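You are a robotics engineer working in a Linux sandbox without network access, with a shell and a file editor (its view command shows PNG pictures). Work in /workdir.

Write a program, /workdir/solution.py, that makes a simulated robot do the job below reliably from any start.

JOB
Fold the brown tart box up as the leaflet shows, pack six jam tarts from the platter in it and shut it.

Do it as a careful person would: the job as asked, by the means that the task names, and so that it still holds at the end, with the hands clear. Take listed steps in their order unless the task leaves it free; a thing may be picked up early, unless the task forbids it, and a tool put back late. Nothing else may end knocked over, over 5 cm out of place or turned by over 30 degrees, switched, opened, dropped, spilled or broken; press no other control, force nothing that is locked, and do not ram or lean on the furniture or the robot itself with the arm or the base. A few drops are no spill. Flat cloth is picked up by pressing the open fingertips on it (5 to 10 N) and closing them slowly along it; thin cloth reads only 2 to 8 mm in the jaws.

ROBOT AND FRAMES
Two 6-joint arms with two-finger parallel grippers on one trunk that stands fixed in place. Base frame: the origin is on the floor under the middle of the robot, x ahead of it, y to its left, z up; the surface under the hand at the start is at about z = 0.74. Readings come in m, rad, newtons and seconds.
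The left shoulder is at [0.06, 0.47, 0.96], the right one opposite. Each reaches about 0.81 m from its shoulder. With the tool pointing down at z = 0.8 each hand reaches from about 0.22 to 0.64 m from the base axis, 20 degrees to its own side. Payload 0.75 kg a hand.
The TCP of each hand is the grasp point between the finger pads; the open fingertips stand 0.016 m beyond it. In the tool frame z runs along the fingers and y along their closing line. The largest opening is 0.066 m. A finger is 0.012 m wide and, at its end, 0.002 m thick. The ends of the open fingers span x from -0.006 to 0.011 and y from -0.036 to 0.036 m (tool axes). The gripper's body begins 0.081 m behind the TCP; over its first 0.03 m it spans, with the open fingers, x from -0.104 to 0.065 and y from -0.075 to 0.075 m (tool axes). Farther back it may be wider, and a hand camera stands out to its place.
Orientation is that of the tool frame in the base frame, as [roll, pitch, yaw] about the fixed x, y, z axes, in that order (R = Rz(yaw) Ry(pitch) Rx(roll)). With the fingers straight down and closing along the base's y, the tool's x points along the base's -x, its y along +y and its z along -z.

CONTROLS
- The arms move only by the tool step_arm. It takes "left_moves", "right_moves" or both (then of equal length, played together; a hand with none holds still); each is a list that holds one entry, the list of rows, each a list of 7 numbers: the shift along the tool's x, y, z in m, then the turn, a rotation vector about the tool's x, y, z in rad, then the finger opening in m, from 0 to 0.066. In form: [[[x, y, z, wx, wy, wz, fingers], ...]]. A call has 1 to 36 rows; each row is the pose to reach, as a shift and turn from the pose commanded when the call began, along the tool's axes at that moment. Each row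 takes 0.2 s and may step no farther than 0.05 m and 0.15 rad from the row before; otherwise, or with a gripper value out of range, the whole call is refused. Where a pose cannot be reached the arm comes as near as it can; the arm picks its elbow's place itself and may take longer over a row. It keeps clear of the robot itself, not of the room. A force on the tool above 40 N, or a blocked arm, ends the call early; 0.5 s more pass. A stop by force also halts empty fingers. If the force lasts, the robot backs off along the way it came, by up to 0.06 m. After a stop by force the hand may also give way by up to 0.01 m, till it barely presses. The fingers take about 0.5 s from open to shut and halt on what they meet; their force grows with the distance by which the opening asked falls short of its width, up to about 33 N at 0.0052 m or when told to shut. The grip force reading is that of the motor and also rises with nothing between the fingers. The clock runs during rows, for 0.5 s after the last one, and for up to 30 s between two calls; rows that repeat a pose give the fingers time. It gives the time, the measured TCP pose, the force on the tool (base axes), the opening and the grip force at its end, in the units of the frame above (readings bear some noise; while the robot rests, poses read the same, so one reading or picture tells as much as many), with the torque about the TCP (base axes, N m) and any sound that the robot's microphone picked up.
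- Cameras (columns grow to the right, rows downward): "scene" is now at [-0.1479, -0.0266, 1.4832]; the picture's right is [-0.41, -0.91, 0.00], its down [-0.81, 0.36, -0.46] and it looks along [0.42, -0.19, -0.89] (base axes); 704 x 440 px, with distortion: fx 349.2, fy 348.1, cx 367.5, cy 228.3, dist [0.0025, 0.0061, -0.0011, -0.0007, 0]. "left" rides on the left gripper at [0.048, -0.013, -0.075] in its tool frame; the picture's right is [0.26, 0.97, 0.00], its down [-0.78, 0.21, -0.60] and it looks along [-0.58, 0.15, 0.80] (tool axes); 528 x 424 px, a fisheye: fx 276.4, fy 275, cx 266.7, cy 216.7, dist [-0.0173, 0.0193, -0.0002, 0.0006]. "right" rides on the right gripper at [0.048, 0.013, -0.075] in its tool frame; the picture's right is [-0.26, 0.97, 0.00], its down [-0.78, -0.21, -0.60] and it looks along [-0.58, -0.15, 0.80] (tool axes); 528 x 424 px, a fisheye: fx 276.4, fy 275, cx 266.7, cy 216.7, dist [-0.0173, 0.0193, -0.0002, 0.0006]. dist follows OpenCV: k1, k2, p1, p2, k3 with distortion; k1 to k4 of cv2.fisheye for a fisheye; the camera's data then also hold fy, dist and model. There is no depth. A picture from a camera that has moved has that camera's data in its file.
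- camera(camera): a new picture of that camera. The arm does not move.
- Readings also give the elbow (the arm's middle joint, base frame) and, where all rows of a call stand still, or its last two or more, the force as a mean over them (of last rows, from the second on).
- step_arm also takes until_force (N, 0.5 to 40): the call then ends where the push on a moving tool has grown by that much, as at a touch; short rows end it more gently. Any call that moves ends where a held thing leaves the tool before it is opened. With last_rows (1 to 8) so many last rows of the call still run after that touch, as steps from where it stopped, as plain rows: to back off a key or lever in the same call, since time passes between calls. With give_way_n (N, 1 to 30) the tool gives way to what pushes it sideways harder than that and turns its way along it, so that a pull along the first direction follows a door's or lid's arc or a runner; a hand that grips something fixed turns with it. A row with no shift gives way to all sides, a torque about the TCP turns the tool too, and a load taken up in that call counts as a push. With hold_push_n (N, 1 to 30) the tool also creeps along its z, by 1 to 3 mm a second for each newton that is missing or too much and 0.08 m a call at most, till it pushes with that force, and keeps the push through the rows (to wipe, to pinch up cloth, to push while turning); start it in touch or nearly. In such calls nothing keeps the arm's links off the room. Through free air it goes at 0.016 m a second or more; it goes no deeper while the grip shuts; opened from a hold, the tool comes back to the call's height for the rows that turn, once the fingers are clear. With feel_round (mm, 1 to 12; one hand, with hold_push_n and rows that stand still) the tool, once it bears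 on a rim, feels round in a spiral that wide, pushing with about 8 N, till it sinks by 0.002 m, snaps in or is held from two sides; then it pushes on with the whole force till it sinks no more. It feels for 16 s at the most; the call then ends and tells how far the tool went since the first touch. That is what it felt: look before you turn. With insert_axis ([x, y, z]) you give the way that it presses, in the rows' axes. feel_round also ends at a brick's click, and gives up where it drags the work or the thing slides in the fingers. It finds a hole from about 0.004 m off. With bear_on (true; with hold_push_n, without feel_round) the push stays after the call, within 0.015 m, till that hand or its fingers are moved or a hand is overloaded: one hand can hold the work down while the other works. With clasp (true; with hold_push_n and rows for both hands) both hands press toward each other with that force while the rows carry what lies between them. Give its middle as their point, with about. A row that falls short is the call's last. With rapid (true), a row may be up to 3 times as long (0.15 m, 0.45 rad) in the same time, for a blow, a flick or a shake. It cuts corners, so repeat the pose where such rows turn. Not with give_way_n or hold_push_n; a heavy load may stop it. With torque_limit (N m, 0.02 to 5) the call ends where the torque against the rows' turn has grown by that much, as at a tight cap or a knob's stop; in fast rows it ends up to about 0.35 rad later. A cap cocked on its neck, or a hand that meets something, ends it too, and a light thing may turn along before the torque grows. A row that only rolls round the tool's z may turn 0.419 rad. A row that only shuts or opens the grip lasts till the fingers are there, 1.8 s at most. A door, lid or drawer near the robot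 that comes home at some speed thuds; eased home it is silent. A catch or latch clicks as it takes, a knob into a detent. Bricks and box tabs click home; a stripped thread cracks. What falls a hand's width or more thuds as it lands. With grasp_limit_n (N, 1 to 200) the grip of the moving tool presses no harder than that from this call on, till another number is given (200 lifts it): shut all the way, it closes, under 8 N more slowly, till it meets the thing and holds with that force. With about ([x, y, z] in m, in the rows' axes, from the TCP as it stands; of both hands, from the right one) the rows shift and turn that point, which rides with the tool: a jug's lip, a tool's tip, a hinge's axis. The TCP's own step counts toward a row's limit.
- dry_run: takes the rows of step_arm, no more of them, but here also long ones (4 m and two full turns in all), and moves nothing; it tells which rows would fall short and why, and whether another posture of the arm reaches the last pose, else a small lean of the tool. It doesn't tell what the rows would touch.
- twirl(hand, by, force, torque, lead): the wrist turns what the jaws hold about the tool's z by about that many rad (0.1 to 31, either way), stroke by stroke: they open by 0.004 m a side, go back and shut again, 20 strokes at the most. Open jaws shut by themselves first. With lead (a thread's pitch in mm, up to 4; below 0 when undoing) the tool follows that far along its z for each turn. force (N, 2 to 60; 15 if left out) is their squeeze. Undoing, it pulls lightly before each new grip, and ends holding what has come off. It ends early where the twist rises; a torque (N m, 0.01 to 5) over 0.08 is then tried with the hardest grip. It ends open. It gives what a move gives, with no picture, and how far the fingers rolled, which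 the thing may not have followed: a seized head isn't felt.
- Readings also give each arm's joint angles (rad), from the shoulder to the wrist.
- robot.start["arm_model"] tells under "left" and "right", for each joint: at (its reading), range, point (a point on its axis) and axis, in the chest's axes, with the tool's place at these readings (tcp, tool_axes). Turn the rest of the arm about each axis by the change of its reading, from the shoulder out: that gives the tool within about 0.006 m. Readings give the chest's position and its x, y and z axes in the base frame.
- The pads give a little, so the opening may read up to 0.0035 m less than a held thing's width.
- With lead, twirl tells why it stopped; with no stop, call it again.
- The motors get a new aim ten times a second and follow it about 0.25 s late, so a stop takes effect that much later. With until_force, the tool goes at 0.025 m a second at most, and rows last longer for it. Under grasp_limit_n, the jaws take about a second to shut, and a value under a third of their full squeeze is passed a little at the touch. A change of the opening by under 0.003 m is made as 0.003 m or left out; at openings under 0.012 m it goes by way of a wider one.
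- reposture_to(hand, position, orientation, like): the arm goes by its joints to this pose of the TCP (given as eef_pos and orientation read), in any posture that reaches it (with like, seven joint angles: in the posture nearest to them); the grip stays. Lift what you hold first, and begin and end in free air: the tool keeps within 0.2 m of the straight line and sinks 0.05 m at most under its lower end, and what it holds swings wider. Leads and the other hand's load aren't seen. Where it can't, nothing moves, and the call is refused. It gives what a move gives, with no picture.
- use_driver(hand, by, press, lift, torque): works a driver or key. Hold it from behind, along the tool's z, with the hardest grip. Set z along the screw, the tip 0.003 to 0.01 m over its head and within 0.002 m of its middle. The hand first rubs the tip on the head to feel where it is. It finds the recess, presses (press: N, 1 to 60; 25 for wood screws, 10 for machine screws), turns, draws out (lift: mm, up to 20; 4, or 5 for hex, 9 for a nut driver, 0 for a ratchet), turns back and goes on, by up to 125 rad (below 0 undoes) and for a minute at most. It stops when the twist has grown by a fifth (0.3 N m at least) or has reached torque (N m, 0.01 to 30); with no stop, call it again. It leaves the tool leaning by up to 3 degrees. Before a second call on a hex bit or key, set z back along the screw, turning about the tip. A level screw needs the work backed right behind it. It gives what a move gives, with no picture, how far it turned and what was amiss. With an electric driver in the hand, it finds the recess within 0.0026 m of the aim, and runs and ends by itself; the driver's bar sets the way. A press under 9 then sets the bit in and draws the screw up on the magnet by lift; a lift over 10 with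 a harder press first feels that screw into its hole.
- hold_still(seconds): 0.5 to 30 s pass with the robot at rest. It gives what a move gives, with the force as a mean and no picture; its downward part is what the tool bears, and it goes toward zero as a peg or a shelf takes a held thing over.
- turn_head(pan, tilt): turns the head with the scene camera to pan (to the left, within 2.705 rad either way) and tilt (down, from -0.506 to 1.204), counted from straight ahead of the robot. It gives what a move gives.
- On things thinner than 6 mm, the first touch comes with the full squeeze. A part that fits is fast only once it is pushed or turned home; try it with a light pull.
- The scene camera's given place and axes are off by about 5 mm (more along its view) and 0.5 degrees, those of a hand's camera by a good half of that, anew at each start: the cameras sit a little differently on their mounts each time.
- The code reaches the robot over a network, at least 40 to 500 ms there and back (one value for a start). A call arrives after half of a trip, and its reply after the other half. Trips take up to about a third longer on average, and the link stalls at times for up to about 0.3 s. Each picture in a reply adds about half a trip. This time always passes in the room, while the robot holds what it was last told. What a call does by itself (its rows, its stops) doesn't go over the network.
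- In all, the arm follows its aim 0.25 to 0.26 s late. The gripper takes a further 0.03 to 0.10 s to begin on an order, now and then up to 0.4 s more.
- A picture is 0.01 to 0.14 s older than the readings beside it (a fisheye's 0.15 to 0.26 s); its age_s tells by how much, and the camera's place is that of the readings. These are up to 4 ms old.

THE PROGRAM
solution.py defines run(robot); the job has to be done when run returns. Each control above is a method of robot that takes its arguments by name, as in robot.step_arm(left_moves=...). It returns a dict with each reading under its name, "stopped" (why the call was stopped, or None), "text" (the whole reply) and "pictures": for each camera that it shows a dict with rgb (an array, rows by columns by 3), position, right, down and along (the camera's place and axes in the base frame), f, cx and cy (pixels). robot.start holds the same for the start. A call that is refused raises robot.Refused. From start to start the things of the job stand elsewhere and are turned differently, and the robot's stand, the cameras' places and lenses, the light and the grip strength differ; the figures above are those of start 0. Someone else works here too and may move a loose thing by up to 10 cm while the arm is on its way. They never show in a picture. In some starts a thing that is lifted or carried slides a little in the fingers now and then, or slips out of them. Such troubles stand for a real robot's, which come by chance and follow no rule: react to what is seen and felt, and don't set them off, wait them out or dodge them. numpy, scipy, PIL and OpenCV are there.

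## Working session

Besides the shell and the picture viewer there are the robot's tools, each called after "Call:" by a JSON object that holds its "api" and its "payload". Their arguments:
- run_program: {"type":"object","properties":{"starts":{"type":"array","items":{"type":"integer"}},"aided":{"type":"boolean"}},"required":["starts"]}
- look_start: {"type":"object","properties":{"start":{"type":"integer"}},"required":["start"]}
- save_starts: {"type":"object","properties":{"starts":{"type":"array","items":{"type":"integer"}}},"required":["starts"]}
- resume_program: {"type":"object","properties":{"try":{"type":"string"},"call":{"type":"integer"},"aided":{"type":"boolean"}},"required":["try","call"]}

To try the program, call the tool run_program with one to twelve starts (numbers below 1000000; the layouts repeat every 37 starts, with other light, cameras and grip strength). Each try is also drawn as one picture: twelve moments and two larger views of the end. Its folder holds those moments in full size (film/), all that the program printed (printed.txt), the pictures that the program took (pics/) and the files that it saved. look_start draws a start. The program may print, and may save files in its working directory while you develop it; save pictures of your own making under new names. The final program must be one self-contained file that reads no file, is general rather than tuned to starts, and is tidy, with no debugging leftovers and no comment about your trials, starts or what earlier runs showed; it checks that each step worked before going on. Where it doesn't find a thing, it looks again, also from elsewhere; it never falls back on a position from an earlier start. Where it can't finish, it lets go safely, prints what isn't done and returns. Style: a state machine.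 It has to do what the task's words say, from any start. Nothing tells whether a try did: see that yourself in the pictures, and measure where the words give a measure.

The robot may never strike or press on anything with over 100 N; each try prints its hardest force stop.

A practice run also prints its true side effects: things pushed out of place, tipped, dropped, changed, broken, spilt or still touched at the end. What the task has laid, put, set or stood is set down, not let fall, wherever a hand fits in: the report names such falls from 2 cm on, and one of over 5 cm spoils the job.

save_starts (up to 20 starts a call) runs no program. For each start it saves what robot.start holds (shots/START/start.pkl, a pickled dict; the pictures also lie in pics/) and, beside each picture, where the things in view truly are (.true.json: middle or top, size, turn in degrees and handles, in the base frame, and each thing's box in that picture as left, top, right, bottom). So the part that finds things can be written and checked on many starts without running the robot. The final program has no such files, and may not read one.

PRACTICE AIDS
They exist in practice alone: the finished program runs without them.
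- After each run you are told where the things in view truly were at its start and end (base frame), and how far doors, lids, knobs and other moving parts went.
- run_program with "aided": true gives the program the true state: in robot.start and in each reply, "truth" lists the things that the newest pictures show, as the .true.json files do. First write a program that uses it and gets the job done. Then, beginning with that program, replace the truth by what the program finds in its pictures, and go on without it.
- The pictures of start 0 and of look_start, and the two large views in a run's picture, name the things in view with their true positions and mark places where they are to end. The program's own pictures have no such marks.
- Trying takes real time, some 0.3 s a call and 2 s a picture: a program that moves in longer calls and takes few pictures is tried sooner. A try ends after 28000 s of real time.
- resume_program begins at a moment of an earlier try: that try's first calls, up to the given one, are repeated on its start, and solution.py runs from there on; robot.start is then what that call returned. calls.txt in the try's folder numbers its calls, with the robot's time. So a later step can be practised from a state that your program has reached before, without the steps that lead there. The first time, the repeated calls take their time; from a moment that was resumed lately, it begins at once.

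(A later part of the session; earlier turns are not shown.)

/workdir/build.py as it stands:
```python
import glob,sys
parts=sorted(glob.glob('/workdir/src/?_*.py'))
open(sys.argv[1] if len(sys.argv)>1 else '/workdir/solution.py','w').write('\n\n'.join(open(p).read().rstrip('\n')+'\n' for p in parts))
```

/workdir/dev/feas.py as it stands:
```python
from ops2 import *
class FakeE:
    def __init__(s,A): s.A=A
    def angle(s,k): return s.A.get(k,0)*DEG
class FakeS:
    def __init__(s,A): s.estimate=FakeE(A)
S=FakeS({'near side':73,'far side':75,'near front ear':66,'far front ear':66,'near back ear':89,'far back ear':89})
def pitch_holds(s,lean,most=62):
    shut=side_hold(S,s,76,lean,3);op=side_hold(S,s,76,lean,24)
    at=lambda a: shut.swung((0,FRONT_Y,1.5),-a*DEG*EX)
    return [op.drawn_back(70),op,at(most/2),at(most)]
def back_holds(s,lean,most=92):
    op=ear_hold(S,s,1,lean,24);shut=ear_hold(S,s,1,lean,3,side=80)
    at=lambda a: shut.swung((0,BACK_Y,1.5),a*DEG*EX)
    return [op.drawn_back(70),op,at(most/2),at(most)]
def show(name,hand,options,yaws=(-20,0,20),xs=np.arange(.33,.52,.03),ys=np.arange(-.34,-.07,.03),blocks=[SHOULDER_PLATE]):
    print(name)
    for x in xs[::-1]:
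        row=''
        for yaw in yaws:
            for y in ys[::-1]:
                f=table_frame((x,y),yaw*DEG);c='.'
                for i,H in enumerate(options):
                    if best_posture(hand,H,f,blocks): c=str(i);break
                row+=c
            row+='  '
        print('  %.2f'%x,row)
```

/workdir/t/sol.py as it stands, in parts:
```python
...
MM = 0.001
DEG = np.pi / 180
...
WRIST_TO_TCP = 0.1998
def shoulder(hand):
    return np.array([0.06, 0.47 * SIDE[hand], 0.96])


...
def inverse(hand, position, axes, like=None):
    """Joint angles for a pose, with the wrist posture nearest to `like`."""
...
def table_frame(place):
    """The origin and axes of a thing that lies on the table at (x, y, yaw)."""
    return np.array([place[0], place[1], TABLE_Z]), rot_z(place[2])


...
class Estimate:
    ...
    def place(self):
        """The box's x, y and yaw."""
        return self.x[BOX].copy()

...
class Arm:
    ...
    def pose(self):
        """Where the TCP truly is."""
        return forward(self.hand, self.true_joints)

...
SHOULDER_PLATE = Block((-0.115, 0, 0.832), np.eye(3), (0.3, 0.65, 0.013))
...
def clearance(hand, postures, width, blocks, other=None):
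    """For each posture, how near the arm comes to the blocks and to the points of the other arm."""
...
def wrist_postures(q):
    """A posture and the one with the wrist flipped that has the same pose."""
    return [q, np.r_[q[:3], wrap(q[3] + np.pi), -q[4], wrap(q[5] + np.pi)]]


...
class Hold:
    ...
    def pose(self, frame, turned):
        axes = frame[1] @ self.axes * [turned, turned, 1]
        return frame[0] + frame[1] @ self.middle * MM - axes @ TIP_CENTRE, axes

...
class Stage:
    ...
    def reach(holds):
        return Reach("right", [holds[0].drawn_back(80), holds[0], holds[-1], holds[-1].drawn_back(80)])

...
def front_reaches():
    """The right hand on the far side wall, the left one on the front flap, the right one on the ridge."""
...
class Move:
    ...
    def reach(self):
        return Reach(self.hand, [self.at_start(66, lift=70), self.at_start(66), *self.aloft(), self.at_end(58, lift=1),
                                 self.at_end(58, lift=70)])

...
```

```bash
cd /workdir; cat src/l_front.py src/m_lid.py
```

```text
# ---------------------------------------------------------------- the double front wall

# The left hand rolls the curled flap up and over with one fingertip, pushes the near side wall in with the other,
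# and then turns about the first until it stands astride the wall.  A row holds the front, top and inner folds,
# the fingertip's radius on the inner wall and its x, the hand's lean outward and sideways, its twist, the opening,
# the push on the inner wall and the push across the box.
ROLL = np.array([(15, 1, 57, 20, -66, 37, 10, 2, 66, 0, 0),
                 (19, 3, 75, 20, -66, 33, 16, 6, 66, 2, 0),
                 (32, 5, 84, 20, -66, 26, 26, 13, 66, 3.5, 0),
                 (60, 6, 87, 20, -65, 16, 34, 18, 66, 4, 0),
                 (61, 6, 87, 20, -62, 16, 36, 18, 42, 4, 1.2),
                 (90, 6, 88, 20, -62, 16, 34, 18, 42, 5, 1.2),
                 (90, 9, 105, 22, -62, 17, 28, 20, 41, 7, 1.2),
                 (90, 9, 107, 23, -62, 18, 24, 15, 62, 7, 0),
                 (90, 9, 107, 23, -62, 22, 18, -30, 66, 7, 0),
                 (90, 9, 107, 23, -62, 26, 14, -90, 66, 7, 0),
                 (90, 9, 110, 23, -62, 27, 14, -90, 34, 7, 0)])
# Then it closes on the wall: the top and inner folds, the radius, the leans, the outer pad's gap and the push.
TUCK = np.array([(9, 110, 25, 27, 14, 4, 7), (15, 130, 26, 22, 15, 1, 8), (30, 135, 26, 13, 18, 0, 8),
                 (57, 123, 26, 5, 21, 1, 6), (57, 123, 22, 4, 21, 1, 6)])


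def on_inner_wall(front, top, inner, radius):
    """The y and z of a point on the inner wall's outer face."""
    total = front + top + inner
    return ((FRONT_Y, 1.5) + 43 * heading(front) + 6.8 * heading(front + top) + radius * heading(total)
            + 1.5 * heading(total - 90))


def roll_hold(front, top, inner, radius, x, out, side, twist, width, push, across, lead=0):
    total = front + top + inner
    along, closing = -unit([-np.tan(side * DEG), np.tan(out * DEG), 1]), rot_z(twist * DEG) @ EX
    normal = np.r_[0, heading(total - 90)]
    tip = np.r_[x, on_inner_wall(front, top, inner, radius)]
    tip += (lead + 5 * abs(tool_axes(along, closing)[:, 0] @ normal)) * normal
    return Hold(tip, along, closing, width, 1, push=np.r_[across, push * heading(min(total + 78, 262))])


def tuck_hold(top, inner, radius, out, side, gap, push):
    (y, z), (along, closing) = on_inner_wall(90, top, inner, radius), leaning(out, side)
    return Hold((-62, y, z), along, -closing, (FRONT_Y + 1.5 + gap - y) / cosd(out), 1, push=-push * EZ)


def astride(width, x=-50, z=9, gap=0, out=7, side=23, **options):
    """The left fingers astride the front wall, with the outer pad's end at a gap from it."""
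    along, closing = leaning(out, side)
    return Hold((x, FRONT_Y + 1.5 + gap, z), along, -closing, width, -1, **options)


def ridge_hold(z, push=0):
    """Both right fingertips side by side on the front wall's top."""
    return Hold((48, FRONT_Y - 4.7, z), -unit([np.tan(6 * DEG), np.tan(2 * DEG), 1]), rot_z(122 * DEG) @ EY, 12,
                push=push)


def far_side_hold(angle, push=36):
    return side_hold(1, angle, -35, -18, 13, push=push)


def front_reaches():
    """The right hand on the far side wall, the left one on the front flap, the right one on the ridge."""
    side, first = far_side_hold(78).opened(26), roll_hold(*ROLL[0], lead=12)
    return [Reach("right", [side.drawn_back(70), side, far_side_hold(91)]),
            Reach("left", [first.drawn_back(55), first] + [roll_hold(*row) for row in ROLL[2:]]
                  + [tuck_hold(*TUCK[-1]), astride(38, gap=6), astride(30, gap=6).drawn_back(70)]),
            Reach("right", [ridge_hold(100), ridge_hold(45)])]


def through(rows, hold, count=5):
    return [hold(*row) for a, b in zip(rows, rows[1:]) for row in [*blend(a, b, count), b]]


def roll_front_wall(scene):
    """Raises the front wall over the ears and folds its inner wall down; returns the left hand, which clamps both."""
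    reaches = front_reaches()
    scene.park("left")
    right, side = Work(scene, reaches[0]), scene.angles["far side"] + 4
    right.approach(far_side_hold(side).opened(26).drawn_back(70))
    right.arrive(far_side_hold(side).opened(26))
    right.take_card(far_side_hold(side))
    right.do([far_side_hold(side)] * 2, rest=2)

    left, rows = Work(scene, reaches[1]), ROLL.copy()
    left.approach(roll_hold(*rows[0], lead=12).drawn_back(55))
    rows[0, :3] = [scene.angles[fold] for fold in ("front", "top", "inner")]
    rows[1, :3] = np.maximum(rows[1, :3], rows[0, :3] + (2, 0, 8))
    left.arrive(roll_hold(*rows[0], lead=12))
    for fold, angle in (("front", 50), ("top", 15), ("inner", 75)):
        scene.estimate.expect(fold, angle, 15)
    left.do(through(rows[:4], roll_hold, 4))
    right.frame = left.frame
    right.do([far_side_hold(a) for a in steps(side, 91, 5)])
    left.do(through(rows[3:7], roll_hold, 4))
    left.do(through(rows[6:], roll_hold))
    left.do(through(TUCK[:4], tuck_hold), 12)
    last = tuck_hold(*TUCK[-1])
    left.do([last.but(grip=19)] * 2 + [last.but(grip=0)] * 5)
    if not 7 < left.width < 13:
        raise Trouble("the inner wall didn't fold down against the front wall")
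    right.do([far_side_hold(90)], rest=0)
    right.let_go(26)
    for fold, angle, spread in (("front", 90, 1), ("top", 54, 8), ("inner", 123, 8), ("far side", 88, 2),
                                ("near side", 87, 2), ("far front ear", 90, 1), ("near front ear", 90, 1)):
        scene.estimate.expect(fold, angle, spread)
    return left


class RidgePress:
    """The right hand pressing on the front wall's narrow top, steered so that it stays there."""

    def __init__(self, scene):
        self.work, self.offset = Work(scene, front_reaches()[2]), np.zeros(3)
        self.work.approach(ridge_hold(100), look=False)

    def aim(self):
        self.work.look(5 * MM)
        self.work.arrive(ridge_hold(57))
        self.offset[:] = 0

    def press(self, pushes):
        """Returns the height of the fingertips."""
        for push in pushes:
            hold = ridge_hold(47.5, push)
            self.work.do([hold.moved(self.offset)] * 2)
            tip = self.work.fingertip()
            if tip[2] < 42:
                self.work.do([hold.but(push=0).moved(-8 * EY), ridge_hold(100)], rest=2)
                raise Slip("the right hand slid off the front wall")
            self.offset[:2] -= 0.8 * (tip - hold.middle)[:2]
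        return tip[2]

    def lift(self):
        self.work.do([ridge_hold(47.5, 16).moved(self.offset), ridge_hold(52), ridge_hold(100)], rest=2)


def latch_front_wall(scene, left):
    """Breaks the top's crease and brings the tabs down into their slots; True once they have clicked home."""
    ridge, clamped = RidgePress(scene), tuck_hold(*TUCK[-1])
    for attempt in range(4):
        try:
            if attempt != 1:
                ridge.aim()
                left.frame = scene.frame
                left.do([clamped.but(grip=8)] * 5)
                high = ridge.press((12, 22, 30, 37, 44))
                left.do([astride(w, -62, 24, out=4, side=21) for w in (15, 15, 15, 22, 22, 22)])
                for push in (44, 48, 52, 56):
                    if ridge.press([push]) < high - 3:
                        break
                left.do([astride(38, -62, 24, 6, 4, 21), astride(38, z=22, gap=6), astride(38, gap=6)], rest=2)
                left.do([astride(32, gap=3), astride(26)])
                ridge.lift()
            left.do([astride(w) for w in (22, 18, 14)] + [astride(9.8, out=5, grip=0)] * 4)
            clamped = astride(9.8, out=4)
            left.do([clamped.opened(13)] * 3)
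            for fold, angle in (("top", 73), ("inner", 106)):
                scene.estimate.expect(fold, angle, 6)
            ridge.aim()
            scene.rig.heard = ""
            ridge.press((12, 22, 32))
            if "click" in scene.rig.heard:
                left.do([astride(30, gap=8)] * 3)
                ridge.press((40, 48))
                ridge.lift()
                left.do([astride(30, gap=8).drawn_back(70)], rest=2)
                return True
            ridge.lift()
        except Slip:
            left.do([clamped.but(grip=0)] * 4)
    return False
# ---------------------------------------------------------------- the lid's wings and flap

RAISED = {"back": 25, "lid": -2}        # about how the lid stands once its crease is broken


def brace_reach():
    """The left fingertips, wide apart, on the front wall's top."""
    hold = Hold((-20, 100.5 - 5.15 * cosd(26), 46 + 5.15 * sind(26)), (0, -sind(26), -cosd(26)), EX, 64, push=32)
    return Reach("left", [hold.drawn_back(70), hold], ways=(-1,))


def held_fold(panel, point, along, angles, stages):
    """Holds that grip a panel as it stands and carry it through stages of the folds."""
    holds = [on_panel(panel, angles, point, along)]
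    for stage in stages:
        total = sum(abs(stage[fold] - angles.get(fold, 0)) for fold in stage)
        for t in [*steps(0, 1, 6 / max(total, 6)), 1]:
            part = {fold: (1 - t) * angles.get(fold, 0) + t * stage[fold] for fold in stage}
            holds.append(on_panel(panel, {**angles, **part}, point, along))
        angles = {**angles, **stage}
    return holds


def wing_twist(s):
    """Folding a wing in the air, from its end, far enough for it to be hemmed."""
    wing = SIDES[s] + " wing"
    return lambda angles: held_fold(wing, (s * (WING_X + 26), -310, 0), (-sind(10), cosd(10), 0), angles,
                                    [{"back": 45, wing: 10}, {wing: 114}, {wing: 57, "back": angles["back"]}])


def flap_fold(angles):
    """Folding the flap only so far that it will still press on the front wall and keep the lid shut."""
    return held_fold("flap", (20, -355, 0), EY, angles,
                     [{"flap": 40}, {"back": 10, "flap": 75}, {"flap": 102}, {"flap": 56, "back": 14}])


def lid_lift(angles):
    """Raising the lid by its far wing, so that it stands off the table."""
    return held_fold("far wing", (WING_X + 20, -255, 0), (-cosd(50), sind(50), 0), angles, [{"back": 88}, {"back": 24}])


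def held_reach(holds):
    first = holds[0].opened(28)
    return Reach("right", [first.drawn_back(50), first] + holds[4::5])


def fold_by_grip(scene, holds_for, results):
    """Grips a panel of the lid, carries it through its holds and lets go; `results` are the folds to expect."""
    work = Work(scene, held_reach(holds_for(scene.angles)))
    work.approach(holds_for(scene.angles)[0].opened(28).drawn_back(50))
    holds = holds_for(scene.angles)
    work.arrive(holds[0].opened(28))
    work.take_card(holds[0])
    for fold, (angle, spread) in results.items():
        scene.estimate.expect(fold, angle, spread)
    work.carry(holds[1:])
    work.let_go(28, 55)
    scene.look("right", 3 * MM)


def hem_hold(s, angle, push=PIN, z=3.5, extra=0):
    """One fingertip pins the lid, the other presses the wing over."""
    skew = -20 * (s > 0)
    tip, edge = (radius * heading(angle) + 1.5 * heading(angle - 90) + (40, -1.5) for radius in (25, 35.5))
    lean = min(np.arctan2(tip[1], tip[0]) / DEG, np.interp(angle, (70, 120), (4, 36)))
    width = (edge if angle < 90 + lean else tip) @ heading(lean)
    hold = Seam(s * WING_X, -255, s * EX).hold(-40, z + 5 * abs(sind(skew)), lean, min(66, width + extra), push=push)
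    return hold.swung(hold.middle, hold.axes[:, 1], skew)


def hem_reach(s):
    return Reach("right", [hem_hold(s, 57, 0, 110, 9), hem_hold(s, 57, extra=9), hem_hold(s, 120), hem_hold(s, 174)])


def hem_wing(scene, s, most):
    """Presses a wing nearly flat onto the lid, so that it stays square and finds its way into the tray."""
    wing = SIDES[s] + " wing"
    work = Work(scene, hem_reach(s))
    work.approach(hem_hold(s, scene.angles[wing], 0, 110, 9))
    angle = min(scene.angles[wing], 85)
    work.do([hem_hold(s, angle, 0, 8, 9)], step=0.012)
    scene.estimate.expect("back", 1, 4)
    scene.estimate.expect("lid", 0, 2)
    work.do([hem_hold(s, angle, 0, 4, 9)] + [hem_hold(s, angle, extra=9)] * 2
            + [hem_hold(s, a) for a in steps(angle, most, 4)], rest=2)
    scene.estimate.expect(wing, 90, 9)
    work.do([hem_hold(s, a) for a in steps(most, 85, 7)]
            + [hem_hold(s, 85, push, z, 9) for push, z in ((PIN / 2, 3.5), (0, 6), (0, 100))], rest=2)
    scene.look("right", 3 * MM)


def lid_reaches(frame):
    return ([brace_reach(), held_reach(flap_fold(RAISED)), held_reach(lid_lift({"far wing": 92}))]
            + [reach for s in SIDES for reach in (held_reach(wing_twist(s)(RAISED)), hem_reach(s))])


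# ---------------------------------------------------------------- shutting the lid
# `swing` is the lid's whole turn from flat: 90 when upright and 180 when shut.

def lid_frame(swing):
    """The lid's hinge, the way along the lid and its outer face's normal; the back wall rises first."""
    back = min(swing, 90)
    return (np.array([0, BACK_Y - 43.4 * cosd(back), 1.5 + 43.4 * sind(back)]),
            np.array([0, -cosd(swing), sind(swing)]), np.array([0, -sind(swing), -cosd(swing)]))


def behind_lid(swing, gap=0):
    """The right fingertips pushing the lid from behind."""
    (hinge, along, normal), dip = lid_frame(swing), np.interp(swing, (20, 180), (38, 85))
    radius, x = np.interp(swing, (110, 150), (168, 130)), np.interp(swing, (90, 150), (0, 40))
    fingers = unit([-np.tan(10 * DEG), cosd(dip), -sind(dip)])
    gap += (1.5 + (193.5 - radius) * np.tan(np.clip(dip + 22 - swing, 0, 50) * DEG)
            + 5 * abs(tool_axes(fingers, EX)[:, 0] @ normal))
    return Hold(hinge + radius * along + x * EX + gap * normal, fingers, EX, 24)


def over_flap(swing, radius, gap=0, push=0, width=40):
    """One left fingertip on the lid, the other in front of the flap at a radius from the lid's hinge."""
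    (hinge, along, normal), (fingers, closing) = lid_frame(swing), leaning(20, 12)
    tip = hinge + (radius - width * closing @ along) * along + (2.5 + gap) * normal - 35 * EX
    return Hold(tip, fingers, closing, width, -1, push=push)


def backstop(gap):
    return Hold((-30, BACK_Y - 6.2 - gap, 32), (0, sind(25), -cosd(25)), EX, 60)


def shut_reaches():
    """The right hand behind the lid, the left one over the flap, the right one behind the back wall."""
    return [Reach("right", [behind_lid(12).drawn_back(50)] + [behind_lid(a) for a in (12, 50, 90, 120, 158)]),
            Reach("left", [over_flap(158, 224, 8).moved((0, 15, 25)), over_flap(165, 222), over_flap(172, 178),
                           over_flap(180, 214)]),
            Reach("right", [backstop(15).drawn_back(60), backstop(0)])]


def swing_lid_over(scene):
    """The right hand swings the lid over, the left one takes it, the right one backs the box; returns both."""
    reaches, estimate = shut_reaches(), scene.estimate
    right = Work(scene, reaches[0])
    right.approach(behind_lid(12).drawn_back(50))
    right.arrive(behind_lid(12))
    for fold in ("back", "lid"):
        estimate.expect(fold, 40, 25)
    right.do([behind_lid(a) for a in steps(12, 158, 5)])
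    estimate.expect("back", 90, 1.5)
    estimate.expect("lid", 68, 5)
    scene.let_box_go()
    left = Work(scene, reaches[1])
    left.approach(reaches[1].holds[0])
    if scene.angles["back"] + scene.angles["lid"] < 148:
        raise Trouble("the lid didn't come over")
    left.arrive(over_flap(158, 224, 8))
    left.do([over_flap(a, 222) for a in (158, 162, 165)])
    right.do([behind_lid(158, 15), behind_lid(158).moved((0, -40, 50))])
    estimate.expect("lid", 76, 3)
    right = Work(scene, reaches[2])
    right.approach(reaches[2].holds[0], look=False)
    right.arrive(backstop(8))
    right.do([backstop(0)])
    return left, right


def tuck_flap(left):
    """Bends the flap in and lowers it behind the front wall; True once it is in."""
    offset = np.zeros(3)
    for radius in (188, 185, 182, 179):
        for r in (radius + 12, radius + 3, radius, radius)[2 * (radius < 188):]:
            hold = over_flap(165, r)
            left.do([hold.moved(offset)], step=0.005)
            offset += 0.9 * (hold.middle - left.fingertip()) * (1, 1, 0)
        left.do([over_flap(a, radius).moved(offset) for a in steps(165, 172.5, 1.1)])
        if left.fingertip()[2] < left.last.middle[2] + 6:
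            return True
        left.do([over_flap(165, radius).moved(offset)], step=0.01)
    return False


def press_lid_home(left, swing=172.5):
    left.do([over_flap(swing, 214)], step=0.008)
    left.do([over_flap(a, 214) for a in steps(swing, 180, 2)] + [over_flap(180, 214, push=20)] * 2, rest=2)
    left.do([over_flap(180, 214, 3), over_flap(180, 214, 3).moved((0, 30, 80))], rest=2)
```

```bash
cd /workdir; cat src/n_tarts.py src/o_machine.py; cat t/feas.py t/common.py
```

```text
# ---------------------------------------------------------------- the tarts
# Spots are where a tart's foot stands, in the base frame.

BOX_SPOTS = [(x, y) for y in (-55, -1, 53) for x in (37, -37)]
GENTLE = 4          # the squeeze for a tart
CARRY_HEIGHT = 54


def box_spot(scene, x, y):
    origin, axes = scene.frame
    return origin + axes @ (x, y, 3) * MM


def packed(scene, spot):
    """Whether a tart stands in the box, clear of where the wings and the flap come down."""
    x, y, _ = scene.in_box_frame(spot)
    return abs(x) < 60 and -69 < y < 63


def find_all_tarts(scene):
    """With the hands out of the way, looks for tarts on the platter, in the box and on the bench."""
    scene.park(*HANDS)
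    scene.look()
    found = []
    for gaze in GAZES:
        if gaze is not GAZES[0]:
            scene.rig.turn_head(gaze)
        picture = scene.rig.picture("scene")
        scene.see_things(picture)
        for spot in find_tarts(picture, (0.15, -0.7), (0.8, 0.6), TABLE_Z + PLATTER_HEIGHT):
            in_box = abs(scene.in_box_frame(spot)[:2]).max() < 90
            height = 3 * MM if in_box else PLATTER_HEIGHT * (scene.platter.distance(spot) < 0.002)
            spot = picture.eye + (spot + TART_HEIGHT * EZ - picture.eye) * (
                (TABLE_Z + height + TART_HEIGHT - picture.eye[2]) / (spot[2] + TART_HEIGHT - picture.eye[2]))
            if scene.leaflet is None or scene.leaflet.distance(spot) > 0.01:
                if all(np.linalg.norm((spot - other)[:2]) > 0.035 for other in found):
                    found.append(spot - TART_HEIGHT * EZ)
        if len(found) >= 6:
            break
    if gaze is not GAZES[0]:
        scene.rig.turn_head(GAZES[0])
    scene.tarts = found[:6]


def tart_hold(spot, bearing, lean, width, grip=None, lift=0):
    """The fingers about a tart, leaning toward a bearing."""
    out = rot_z(bearing) @ EX
    along = -(cosd(lean) * EZ + sind(lean) * out)
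    return Hold((spot - BASE[0]) / MM + (12.5 + lift) * EZ + 7.5 * along, along, cross(EZ, out), width, grip=grip)


class Move:
    """How one hand carries a tart from one spot to another."""

    def __init__(self, hand, start, end, bearings, lean):
        self.hand, self.start, self.end, self.bearings, self.lean = hand, start, end, bearings, lean

    def at_start(self, width, grip=None, lift=0):
        return tart_hold(self.start, self.bearings[0], self.lean, width, grip, lift)

    def at_end(self, width, grip=None, lift=0):
        return tart_hold(self.end, self.bearings[1], self.lean, width, grip, lift)

    def aloft(self):
        return [at(50, 0, CARRY_HEIGHT - (spot[2] - TABLE_Z) / MM)
                for at, spot in ((self.at_start, self.start), (self.at_end, self.end))]

    def reach(self):
        return Reach(self.hand, [self.at_start(66, lift=70), self.at_start(66), *self.aloft(), self.at_end(58, lift=1),
                                 self.at_end(58, lift=70)])

    def blocks(self, scene):
        others = [Tart(spot) for spot in scene.tarts if np.linalg.norm(spot - self.start) > 0.03]
        return [SHOULDER_PLATE] + [scene.leaflet] * bool(scene.leaflet) + box_blocks(scene.estimate.poses())[1:] + others


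def plan_move(scene, hand, start, end, steepest):
    """The most upright way for a hand to carry a tart between two spots; None if there is none."""
    square = scene.estimate.place[2] + SIDE[hand] * np.pi / 2
    toward = [np.arctan2(*(shoulder(hand) - spot)[1::-1]) for spot in (start, end)]
    for lean in [lean for lean in (0, 10, 17, 24, 31, 37) if lean <= steepest]:
        options = []
        for bearings in itertools.product(*((square, (square + way) / 2, way) for way in toward)):
            move = Move(hand, start, end, bearings, lean)
            best = move.reach().posture(BASE, move.blocks(scene), spare=0.003, gap=0.001)
            options += [(best[0], move)] if best else []
        if options:
            return max(options, key=lambda option: option[0])[1]
    return None


def next_move(scene):
    """Fills the spots that the left hand can't reach first, handing tarts on by way of spots that both reach."""
    def vacant(spot, room=0.047):
        return all(np.linalg.norm((spot - tart)[:2]) > room for tart in scene.tarts)

    def from_left(spot):
        return np.linalg.norm(spot - shoulder("left"))

    free = sorted(filter(vacant, (box_spot(scene, *spot) for spot in BOX_SPOTS)), key=from_left, reverse=True)
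    if not free:
        raise Trouble("there is no room for another tart in the box")
    loose = sorted((spot for spot in scene.tarts if not packed(scene, spot)), key=from_left, reverse=True)
    waiting = [spot for spot in scene.tarts if packed(scene, spot) and from_left(spot) < from_left(free[0]) - 0.02]
    on_platter = [scene.platter.centre + scene.platter.axes @ (x, y, PLATTER_HEIGHT)
                  for x in (-0.05, 0, 0.05) for y in np.linspace(-0.1, 0.1, 5)]
    relays = free[:0:-1][:2] + sorted((spot for spot in on_platter if vacant(spot, 0.07)),
                                      key=lambda spot: np.linalg.norm(spot - shoulder("right")))[:2]
    for steepest in (24, 31, 37):
        for hand, starts in (("left", loose), ("right", loose + waiting)):
            for start in starts:
                move = plan_move(scene, hand, start, free[0], steepest)
                if move:
                    return move
        for relay in relays:
            if plan_move(scene, "right", relay, free[0], steepest):
                for start in loose:
                    move = plan_move(scene, "left", start, relay, steepest)
                    if move:
                        return move
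    raise Trouble("no hand can bring a tart to its place")


def spot_tart(scene, hand, spot):
    """Where the hand's camera shows the tart that should stand at a spot."""
    found = find_tarts(scene.rig.picture(hand), spot[:2] - 0.07, spot[:2] + 0.07, spot[2])
    found = [tart for tart in found if np.linalg.norm(tart - spot) < 0.028]
    if not found:
        raise Trouble("a tart isn't where it should be")
    return found[0]


def move_tart(scene, move):
    hand, other = move.hand, scene.rig.arms[OTHER[move.hand]]
    if not move.reach().posture(BASE, [SHOULDER_PLATE], scene.other_arm(hand), gap=0.04):
        scene.park(other.hand)
    work = Work(scene, move.reach(), BASE, move.blocks(scene))
    work.approach(move.at_start(66, lift=70), look=False)
    scene.tarts = [spot for spot in scene.tarts if spot is not move.start]
    move.start = spot_tart(scene, hand, move.start)
    work.arrive(move.at_start(66, lift=28))
    work.do([move.at_start(66)])
    work.do([move.at_start(50, 0)] * 6, GENTLE)
    if not 36 < work.width < 52:
        raise Trouble("a tart slipped from the fingers")
    work.carry(move.aloft() + [move.at_end(50, 0, 25)], GENTLE, step=0.03)
    miss = (work.fingertip() - work.last.middle) * (1, 1, 0)
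    work.carry([move.at_end(50, 0, lift).moved(-miss) for lift in (20, 8, 0.5)], GENTLE)
    if work.width < 30:
        raise Trouble("a tart slipped from the fingers")
    work.do([move.at_end(58, lift=0.5).moved(-miss)] * 3 + [move.at_end(58, lift=70)], rest=2)
    scene.tarts.append(spot_tart(scene, hand, move.end))


def pack_reaches(frame):
    corner = Hold((-37, 53, 8), (0, -sind(24), -cosd(24)), EX, 58)
    return [Reach("left", [corner.moved(70 * EZ), corner]), brace_reach()] + shut_reaches()
# ---------------------------------------------------------------- the job, as a state machine
# Each state looks at how far the job has got, does one piece of work and names the state that comes next.

TRAY = Stage((0.44, -0.215, -5), tray_reaches)
CREASES = Stage((0.43, -0.28, 0), lambda frame: [front_crease_reach(), curl_reach()])
FRONT = Stage((0.405, -0.19, -3), lambda frame: front_reaches() + [back_crease_reach()])
LID = Stage((0.405, -0.19, -3), lid_reaches)
PACK = Stage((0.385, -0.14, -3), pack_reaches)


def survey(scene):
    """Finds the flat blank, the platter and the leaflet."""
    for hand in HANDS:
        scene.rig.reposture(hand, PARK[hand])
    blank = (0, None, None)
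    for gaze in GAZES:
        scene.rig.turn_head(gaze)
        picture = scene.rig.picture("scene")
        scene.see_things(picture)
        blank = max(blank, find_blank(picture), key=lambda found: found[0])
        if blank[0] > 0.55 and scene.platter:
            scene.rig.turn_head(GAZES[0])
            scene.estimate.put_box((*blank[1], blank[2]), 12 * MM)
            scene.look()
            return learn_right_arm
    raise Trouble("the blank or the platter can't be found")


def learn_right_arm(scene):
    """A first look with the right hand's camera, from wherever it reaches."""
    way = scene.in_box_frame(shoulder("right")) * (1, 1, 0)
    views = [((0, -60, 0) + unit(way) * max(np.linalg.norm(way) - 440, back) + height * EZ, (0, -60, 0), turn)
             for back, height, turn in ((20, 290, 0), (90, 220, 40), (130, 250, -30))]
    if not calibrate(scene, "right", views):
        raise Trouble("the right hand's camera doesn't show the blank")
    return learn_both_arms


def learn_both_arms(scene):
    TRAY.make_room(scene, tray_reaches)
    for hand in HANDS:
        scene.park(OTHER[hand])
        if calibrate(scene, hand, VIEWS[hand]) < 2:
            raise Trouble(f"the {hand} hand's camera doesn't show the blank")
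        if hand == "left":
            scene.park(hand)
            scene.see_things(scene.rig.picture("scene"))
    return raise_sides


def raise_sides(scene):
    for s in SIDES:
        side, ear = scene.angles[SIDES[s] + " side"], scene.angles[ear_name(s, -1)]
        if side < 29:
            kind = "wall" if side >= 9 else "lever" if ear >= 11 else "ear"
            TRAY.make_room(scene, lambda frame: [pinch_reach(s, kind)])
            pinch_up(scene, s, kind)
            return raise_sides
        if side < 66:
            TRAY.make_room(scene, lambda frame: [crease_reach(s)])
            crease_side(scene, s)
            return raise_sides
    return fold_ears


def fold_ears(scene):
    for s, end in ((-1, -1), (-1, 1), (1, 1), (1, -1)):
        if scene.angles[ear_name(s, end)] < 54:
            TRAY.make_room(scene, lambda frame: [sweep_reach(s, end)])
            sweep_ear(scene, s, end)
            return fold_ears
    return square_back_ears


def square_back_ears(scene):
    for s in SIDES:
        ear = scene.angles[ear_name(s, -1)]
        if ear < 84:
            TRAY.make_room(scene, lambda frame: [squeeze_reach(s), pin_reach(frame)])
            hold_box_down(scene, pin_reach(scene.frame))
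            squeeze_ear(scene, s, 165 if ear < 76 else 170)
            return square_back_ears
    scene.park("left")
    return break_creases


def break_creases(scene):
    angles = scene.angles
    if angles["inner"] < 40 and angles["front"] < 13:
        CREASES.make_room(scene, lambda frame: [front_crease_reach()])
        break_front_crease(scene)
    elif angles["inner"] < 40:
        CREASES.make_room(scene, lambda frame: [curl_reach()])
        curl_inner_wall(scene)
    elif angles["back"] < 15:
        FRONT.make_room(scene, lambda frame: [back_crease_reach()])
        break_back_crease(scene)
    else:
        return close_front
    return break_creases


def close_front(scene):
    FRONT.make_room(scene, lambda frame: front_reaches())
    if not latch_front_wall(scene, roll_front_wall(scene)):
        raise Trouble("the front wall's tabs didn't click home")
    for fold in ("front", "top", "inner", "far side", "near side", "far front ear", "near front ear"):
        scene.estimate.expect(fold, 89.5, 0.7)
    scene.look("right", 4 * MM)
    return fold_lid


def fold_lid(scene):
    angles = scene.angles
    raised = angles["back"] + angles["lid"] > 12
    flat = [s for s in SIDES if angles[SIDES[s] + " wing"] < 42]
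    slanted = [s for s in SIDES if angles[SIDES[s] + " wing"] < 86]
    if not slanted and angles["flap"] > 40 and raised:
        return pack_tarts
    LID.make_room(scene, lid_reaches)
    hold_box_down(scene, brace_reach())
    loose_flap = {"flap": (-12, 8)} if angles["flap"] < 20 else {}
    if flat and raised:
        fold_by_grip(scene, wing_twist(flat[0]), {SIDES[flat[0]] + " wing": (56, 12), "back": (angles["back"], 4),
                                                  "lid": (-3, 3), **loose_flap})
    elif angles["flap"] <= 40 and raised:
        fold_by_grip(scene, flap_fold, {"flap": (51, 10), "back": (16, 6), "lid": (-2, 3)})
    elif slanted and not flat and angles["flap"] > 40:
        s = slanted[0]
        hem_wing(scene, s, (168 if s > 0 else 175) + 4 * (angles[SIDES[s] + " wing"] > 75))
    else:
        fold_by_grip(scene, lid_lift, {"back": (21, 7), "lid": (-2, 3), "far wing": (angles["far wing"], 3)})
    return fold_lid


def count_tarts(scene):
    find_all_tarts(scene)
    if len(scene.tarts) < 6:
        raise Trouble("not all six tarts can be found")
    return shut_lid if all(packed(scene, spot) for spot in scene.tarts) else place_tart


def pack_tarts(scene):
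    scene.let_box_go()
    PACK.make_room(scene, lambda frame: shut_reaches())
    return count_tarts


def place_tart(scene):
    if all(packed(scene, spot) for spot in scene.tarts):
        return count_tarts
    move_tart(scene, next_move(scene))
    return place_tart


def shut_lid(scene):
    hold_box_down(scene, brace_reach())
    left, right = swing_lid_over(scene)
    if not tuck_flap(left):
        raise Trouble("the flap doesn't go in")
    press_lid_home(left)
    right.do([backstop(15), backstop(15).drawn_back(100)], rest=2)
    for fold, angle, spread in (("back", 89, 2), ("lid", 88, 5), ("flap", 90, 3)):
        scene.estimate.expect(fold, angle, spread)
    return check_lid


def check_lid(scene):
    scene.look("left", 6 * MM)
    scene.park(*HANDS)
    scene.look()
    return None if scene.angles["back"] + scene.angles["lid"] > 170 else shut_lid


# For each state: what isn't done if it fails, how often it may run, and the state to go on with after trouble.
STATES_OF_JOB = {
    survey: ("the things are not found", 2, survey),
    learn_right_arm: ("the box is not folded", 3, learn_right_arm),
    learn_both_arms: ("the box is not folded", 4, learn_both_arms),
    raise_sides: ("the side walls are not up", 26, raise_sides),
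    fold_ears: ("the ears are not folded in", 14, fold_ears),
    square_back_ears: ("the back ears are not square", 10, square_back_ears),
    break_creases: ("the front wall is not up", 14, break_creases),
    close_front: ("the front wall is not latched", 3, close_front),
    fold_lid: ("the lid's wings and flap are not folded", 18, fold_lid),
    pack_tarts: ("the tarts are not packed", 3, pack_tarts),
    count_tarts: ("the tarts are not all packed", 12, count_tarts),
    place_tart: ("the tarts are not all packed", 34, count_tarts),
    shut_lid: ("the lid is not shut", 4, shut_lid),
    check_lid: ("the lid may not be shut", 5, check_lid),
}


class Job:
    def __init__(self, robot):
        self.scene, self.state = Scene(robot), survey
        self.runs = dict.fromkeys(STATES_OF_JOB, 0)

    def step(self):
        """Runs the present state; after trouble the hands let go and the box is looked at afresh."""
        undone, most, fallback = STATES_OF_JOB[self.state]
        self.runs[self.state] += 1
        if self.runs[self.state] > most:
            print(f"Giving up: {undone}, and nothing after that is done.")
            self.state = None
            return self.attempt(self.scene.withdraw, lambda: self.scene.park(*HANDS))
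        try:
            self.state = self.state(self.scene)
        except (Trouble, self.scene.rig.robot.Refused) as trouble:
            print(f"Trying again, as {trouble}.")
            self.state = fallback
            self.attempt(self.scene.withdraw)
            if fallback is not survey:
                self.attempt(lambda: self.scene.look(spread=10 * MM))

    def attempt(self, *actions):
        for action in actions:
            try:
                action()
            except (Trouble, self.scene.rig.robot.Refused) as trouble:
                print(f"Going on, though {trouble}.")


def run(robot):
    job = Job(robot)
    while job.state:
        job.step()
from common import *
def show(name,reaches,yaws=(-20,-5,10),xs=np.arange(.33,.50,.025),ys=np.arange(-.33,-.04,.025),spare=.008):
    print(name,'cols y',ys[-1].round(3),'..',ys[0],'yaws',yaws)
    for x in xs[::-1]:
        row=''
        for yaw in yaws:
            for y in ys[::-1]:
                f=table_frame((x,y,yaw*DEG));R=reaches(f)
                k=next((k for k,r in enumerate(R) if not r.posture(f,[SHOULDER_PLATE],spare=spare)),None)
                row+='.' if k is None else '0123456789abcdefgh'[k]
            row+='  '
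        print('  %.3f'%x,row)
for n in sys.argv[1:]: show(n,globals()[n].reaches)
import os,sys,pickle,glob,time,json
os.system('python /workdir/build.py /workdir/t/sol.py');sys.path.insert(0,'/workdir/t')
from sol import *
np.set_printoptions(precision=1,suppress=True,linewidth=220)
TN={'left side':'far side','right side':'near side','left front ear':'far front ear','right front ear':'near front ear','left back ear':'far back ear','right back ear':'near back ear','front wall':'front','wall top':'top','inner wall':'inner','back wall':'back','lid':'lid','lid flap':'flap','left lid wing':'far wing','right lid wing':'near wing'}
def overlay(rgb,sight,s=1.5,crop=True):
    p=sight.picture
    if p.camera=='scene': s*=2
    im=cv2.resize(np.array(rgb),None,fx=s,fy=s,interpolation=cv2.INTER_CUBIC)
    for u,m,o in zip(sight.pixels,sight.strength,sight.outline):
        cv2.circle(im,tuple(int(round(a)) for a in (u+.5)*s-.5),1,((0,0,255) if o else (0,255,255)) if m>.15 else (255,255,255) if m==0 else (255,0,0),-1)
    if p.camera=='scene':
        c=(np.median(sight.pixels,0)*s).astype(int);w,h=int(264*s/2),int(212*s/2)
        im=cv2.copyMakeBorder(im,h,h,w,w,0)[c[1]:c[1]+2*h,c[0]:c[0]+2*w][h//2:h//2+h,w//2:w//2+w]
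    return im
def grid(ims,cols,out='/tmp/m.png'):
    h=max(i.shape[0] for i in ims);w=max(i.shape[1] for i in ims);W=np.zeros((h*((len(ims)+cols-1)//cols),w*cols,3),np.uint8)
    for k,i in enumerate(ims): W[h*(k//cols):h*(k//cols)+i.shape[0],w*(k%cols):w*(k%cols)+i.shape[1]]=i
    cv2.imwrite(out,W[...,::-1])
```

```bash
cd /workdir/t; cat > why.py <<'EOF'
from common import *
def why(reach,place,blocks=[SHOULDER_PLATE]):
    f=table_frame((place[0],place[1],place[2]*DEG));hand=reach.hand
    for turned in reach.ways:
        corners=[h.pose(f,turned) for h in reach.holds]
        R=[np.linalg.norm(p-WRIST_TO_TCP*r[:,2]-shoulder(hand)) for p,r in corners]
        for q in wrist_postures(inverse(hand,*corners[0])):
            Q=[]
            for c in corners:
                q=inverse(hand,*c,q);Q.append(q)
            Q=np.array(Q)
            print('turned',turned,'reach max %.3f'%max(R),np.argmax(R),'slack %.2f'%min(map(joint_margin,Q)),'q4 %.2f..%.2f'%(Q[:,4].min(),Q[:,4].max()),'q3 %.2f..%.2f'%(Q[:,3].min(),Q[:,3].max()),'q5 %.2f..%.2f'%(Q[:,5].min(),Q[:,5].max()),'room %.3f'%clearance(hand,Q,[h.width*MM for h in reach.holds],blocks).min())
        print('   R',(np.array(R)*1000).round())
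if __name__=='__main__':
    for pl in [(0.405,-0.19,-3),(0.39,-0.17,-3),(0.39,-0.17,-12),(0.42,-0.15,-3)]:
        print(pl);why(front_reaches()[1],pl)
EOF
python why.py
```

```text
(0.405, -0.19, -3)
turned 1 reach max 0.579 12 slack -2.32 q4 -1.08..0.30 q3 1.07..3.22 q5 -5.37..-1.55 room 0.005
turned 1 reach max 0.579 12 slack 0.12 q4 -0.30..1.08 q3 -2.07..0.08 q5 -2.23..1.59 room 0.005
   R [397. 428. 476. 530. 529. 555. 558. 557. 527. 516. 524. 578. 579. 560.]
turned -1 reach max 0.582 12 slack -0.18 q4 -1.10..0.29 q3 1.14..3.23 q5 -2.25..1.50 room 0.005
turned -1 reach max 0.582 12 slack -2.34 q4 -0.29..1.10 q3 -2.00..0.09 q5 -5.39..-1.64 room 0.005
   R [391. 423. 469. 522. 521. 547. 550. 549. 522. 520. 529. 581. 582. 563.]
(0.39, -0.17, -3)
turned 1 reach max 0.555 12 slack -2.32 q4 -0.98..0.27 q3 1.23..3.22 q5 -5.37..-1.71 room -0.010
turned 1 reach max 0.555 12 slack 0.23 q4 -0.27..0.98 q3 -1.92..0.08 q5 -2.23..1.43 room -0.010
   R [372. 403. 452. 506. 505. 532. 534. 533. 503. 491. 500. 554. 555. 536.]
turned -1 reach max 0.558 12 slack -0.19 q4 -0.99..0.27 q3 1.31..3.24 q5 -2.25..1.33 room -0.010
turned -1 reach max 0.558 12 slack -2.35 q4 -0.27..0.99 q3 -1.83..0.09 q5 -5.40..-1.81 room -0.010
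   R [366. 398. 445. 499. 498. 524. 526. 525. 498. 495. 504. 557. 558. 539.]
(0.39, -0.17, -12)
turned 1 reach max 0.545 12 slack 0.27 q4 0.22..0.87 q3 -0.84..1.20 q5 -2.63..0.54 room 0.007
turned 1 reach max 0.545 12 slack -0.93 q4 -0.87..-0.22 q3 -3.98..-1.94 q5 0.51..3.68 room 0.007
   R [394. 420. 444. 486. 486. 511. 518. 518. 496. 497. 504. 543. 545. 522.]
turned -1 reach max 0.549 12 slack -0.40 q4 -0.89..0.47 q3 1.14..3.45 q5 -2.64..1.28 room 0.011
turned -1 reach max 0.549 12 slack -2.73 q4 -0.47..0.89 q3 -2.00..0.31 q5 -5.78..-1.86 room 0.011
   R [390. 416. 438. 478. 479. 504. 511. 510. 493. 502. 509. 547. 549. 527.]
(0.42, -0.15, -3)
turned 1 reach max 0.548 12 slack -2.46 q4 -0.93..0.33 q3 1.21..3.31 q5 -5.51..-1.77 room 0.019
turned 1 reach max 0.548 12 slack 0.26 q4 -0.33..0.93 q3 -1.93..0.16 q5 -2.37..1.37 room 0.019
   R [374. 404. 445. 496. 495. 521. 525. 524. 497. 489. 497. 547. 548. 528.]
turned -1 reach max 0.552 12 slack -0.26 q4 -0.95..0.33 q3 1.27..3.31 q5 -2.39..1.29 room 0.020
turned -1 reach max 0.552 12 slack -2.48 q4 -0.33..0.95 q3 -1.87..0.17 q5 -5.53..-1.85 room 0.020
   R [369. 399. 438. 488. 488. 514. 518. 517. 492. 494. 502. 550. 552. 531.]
```

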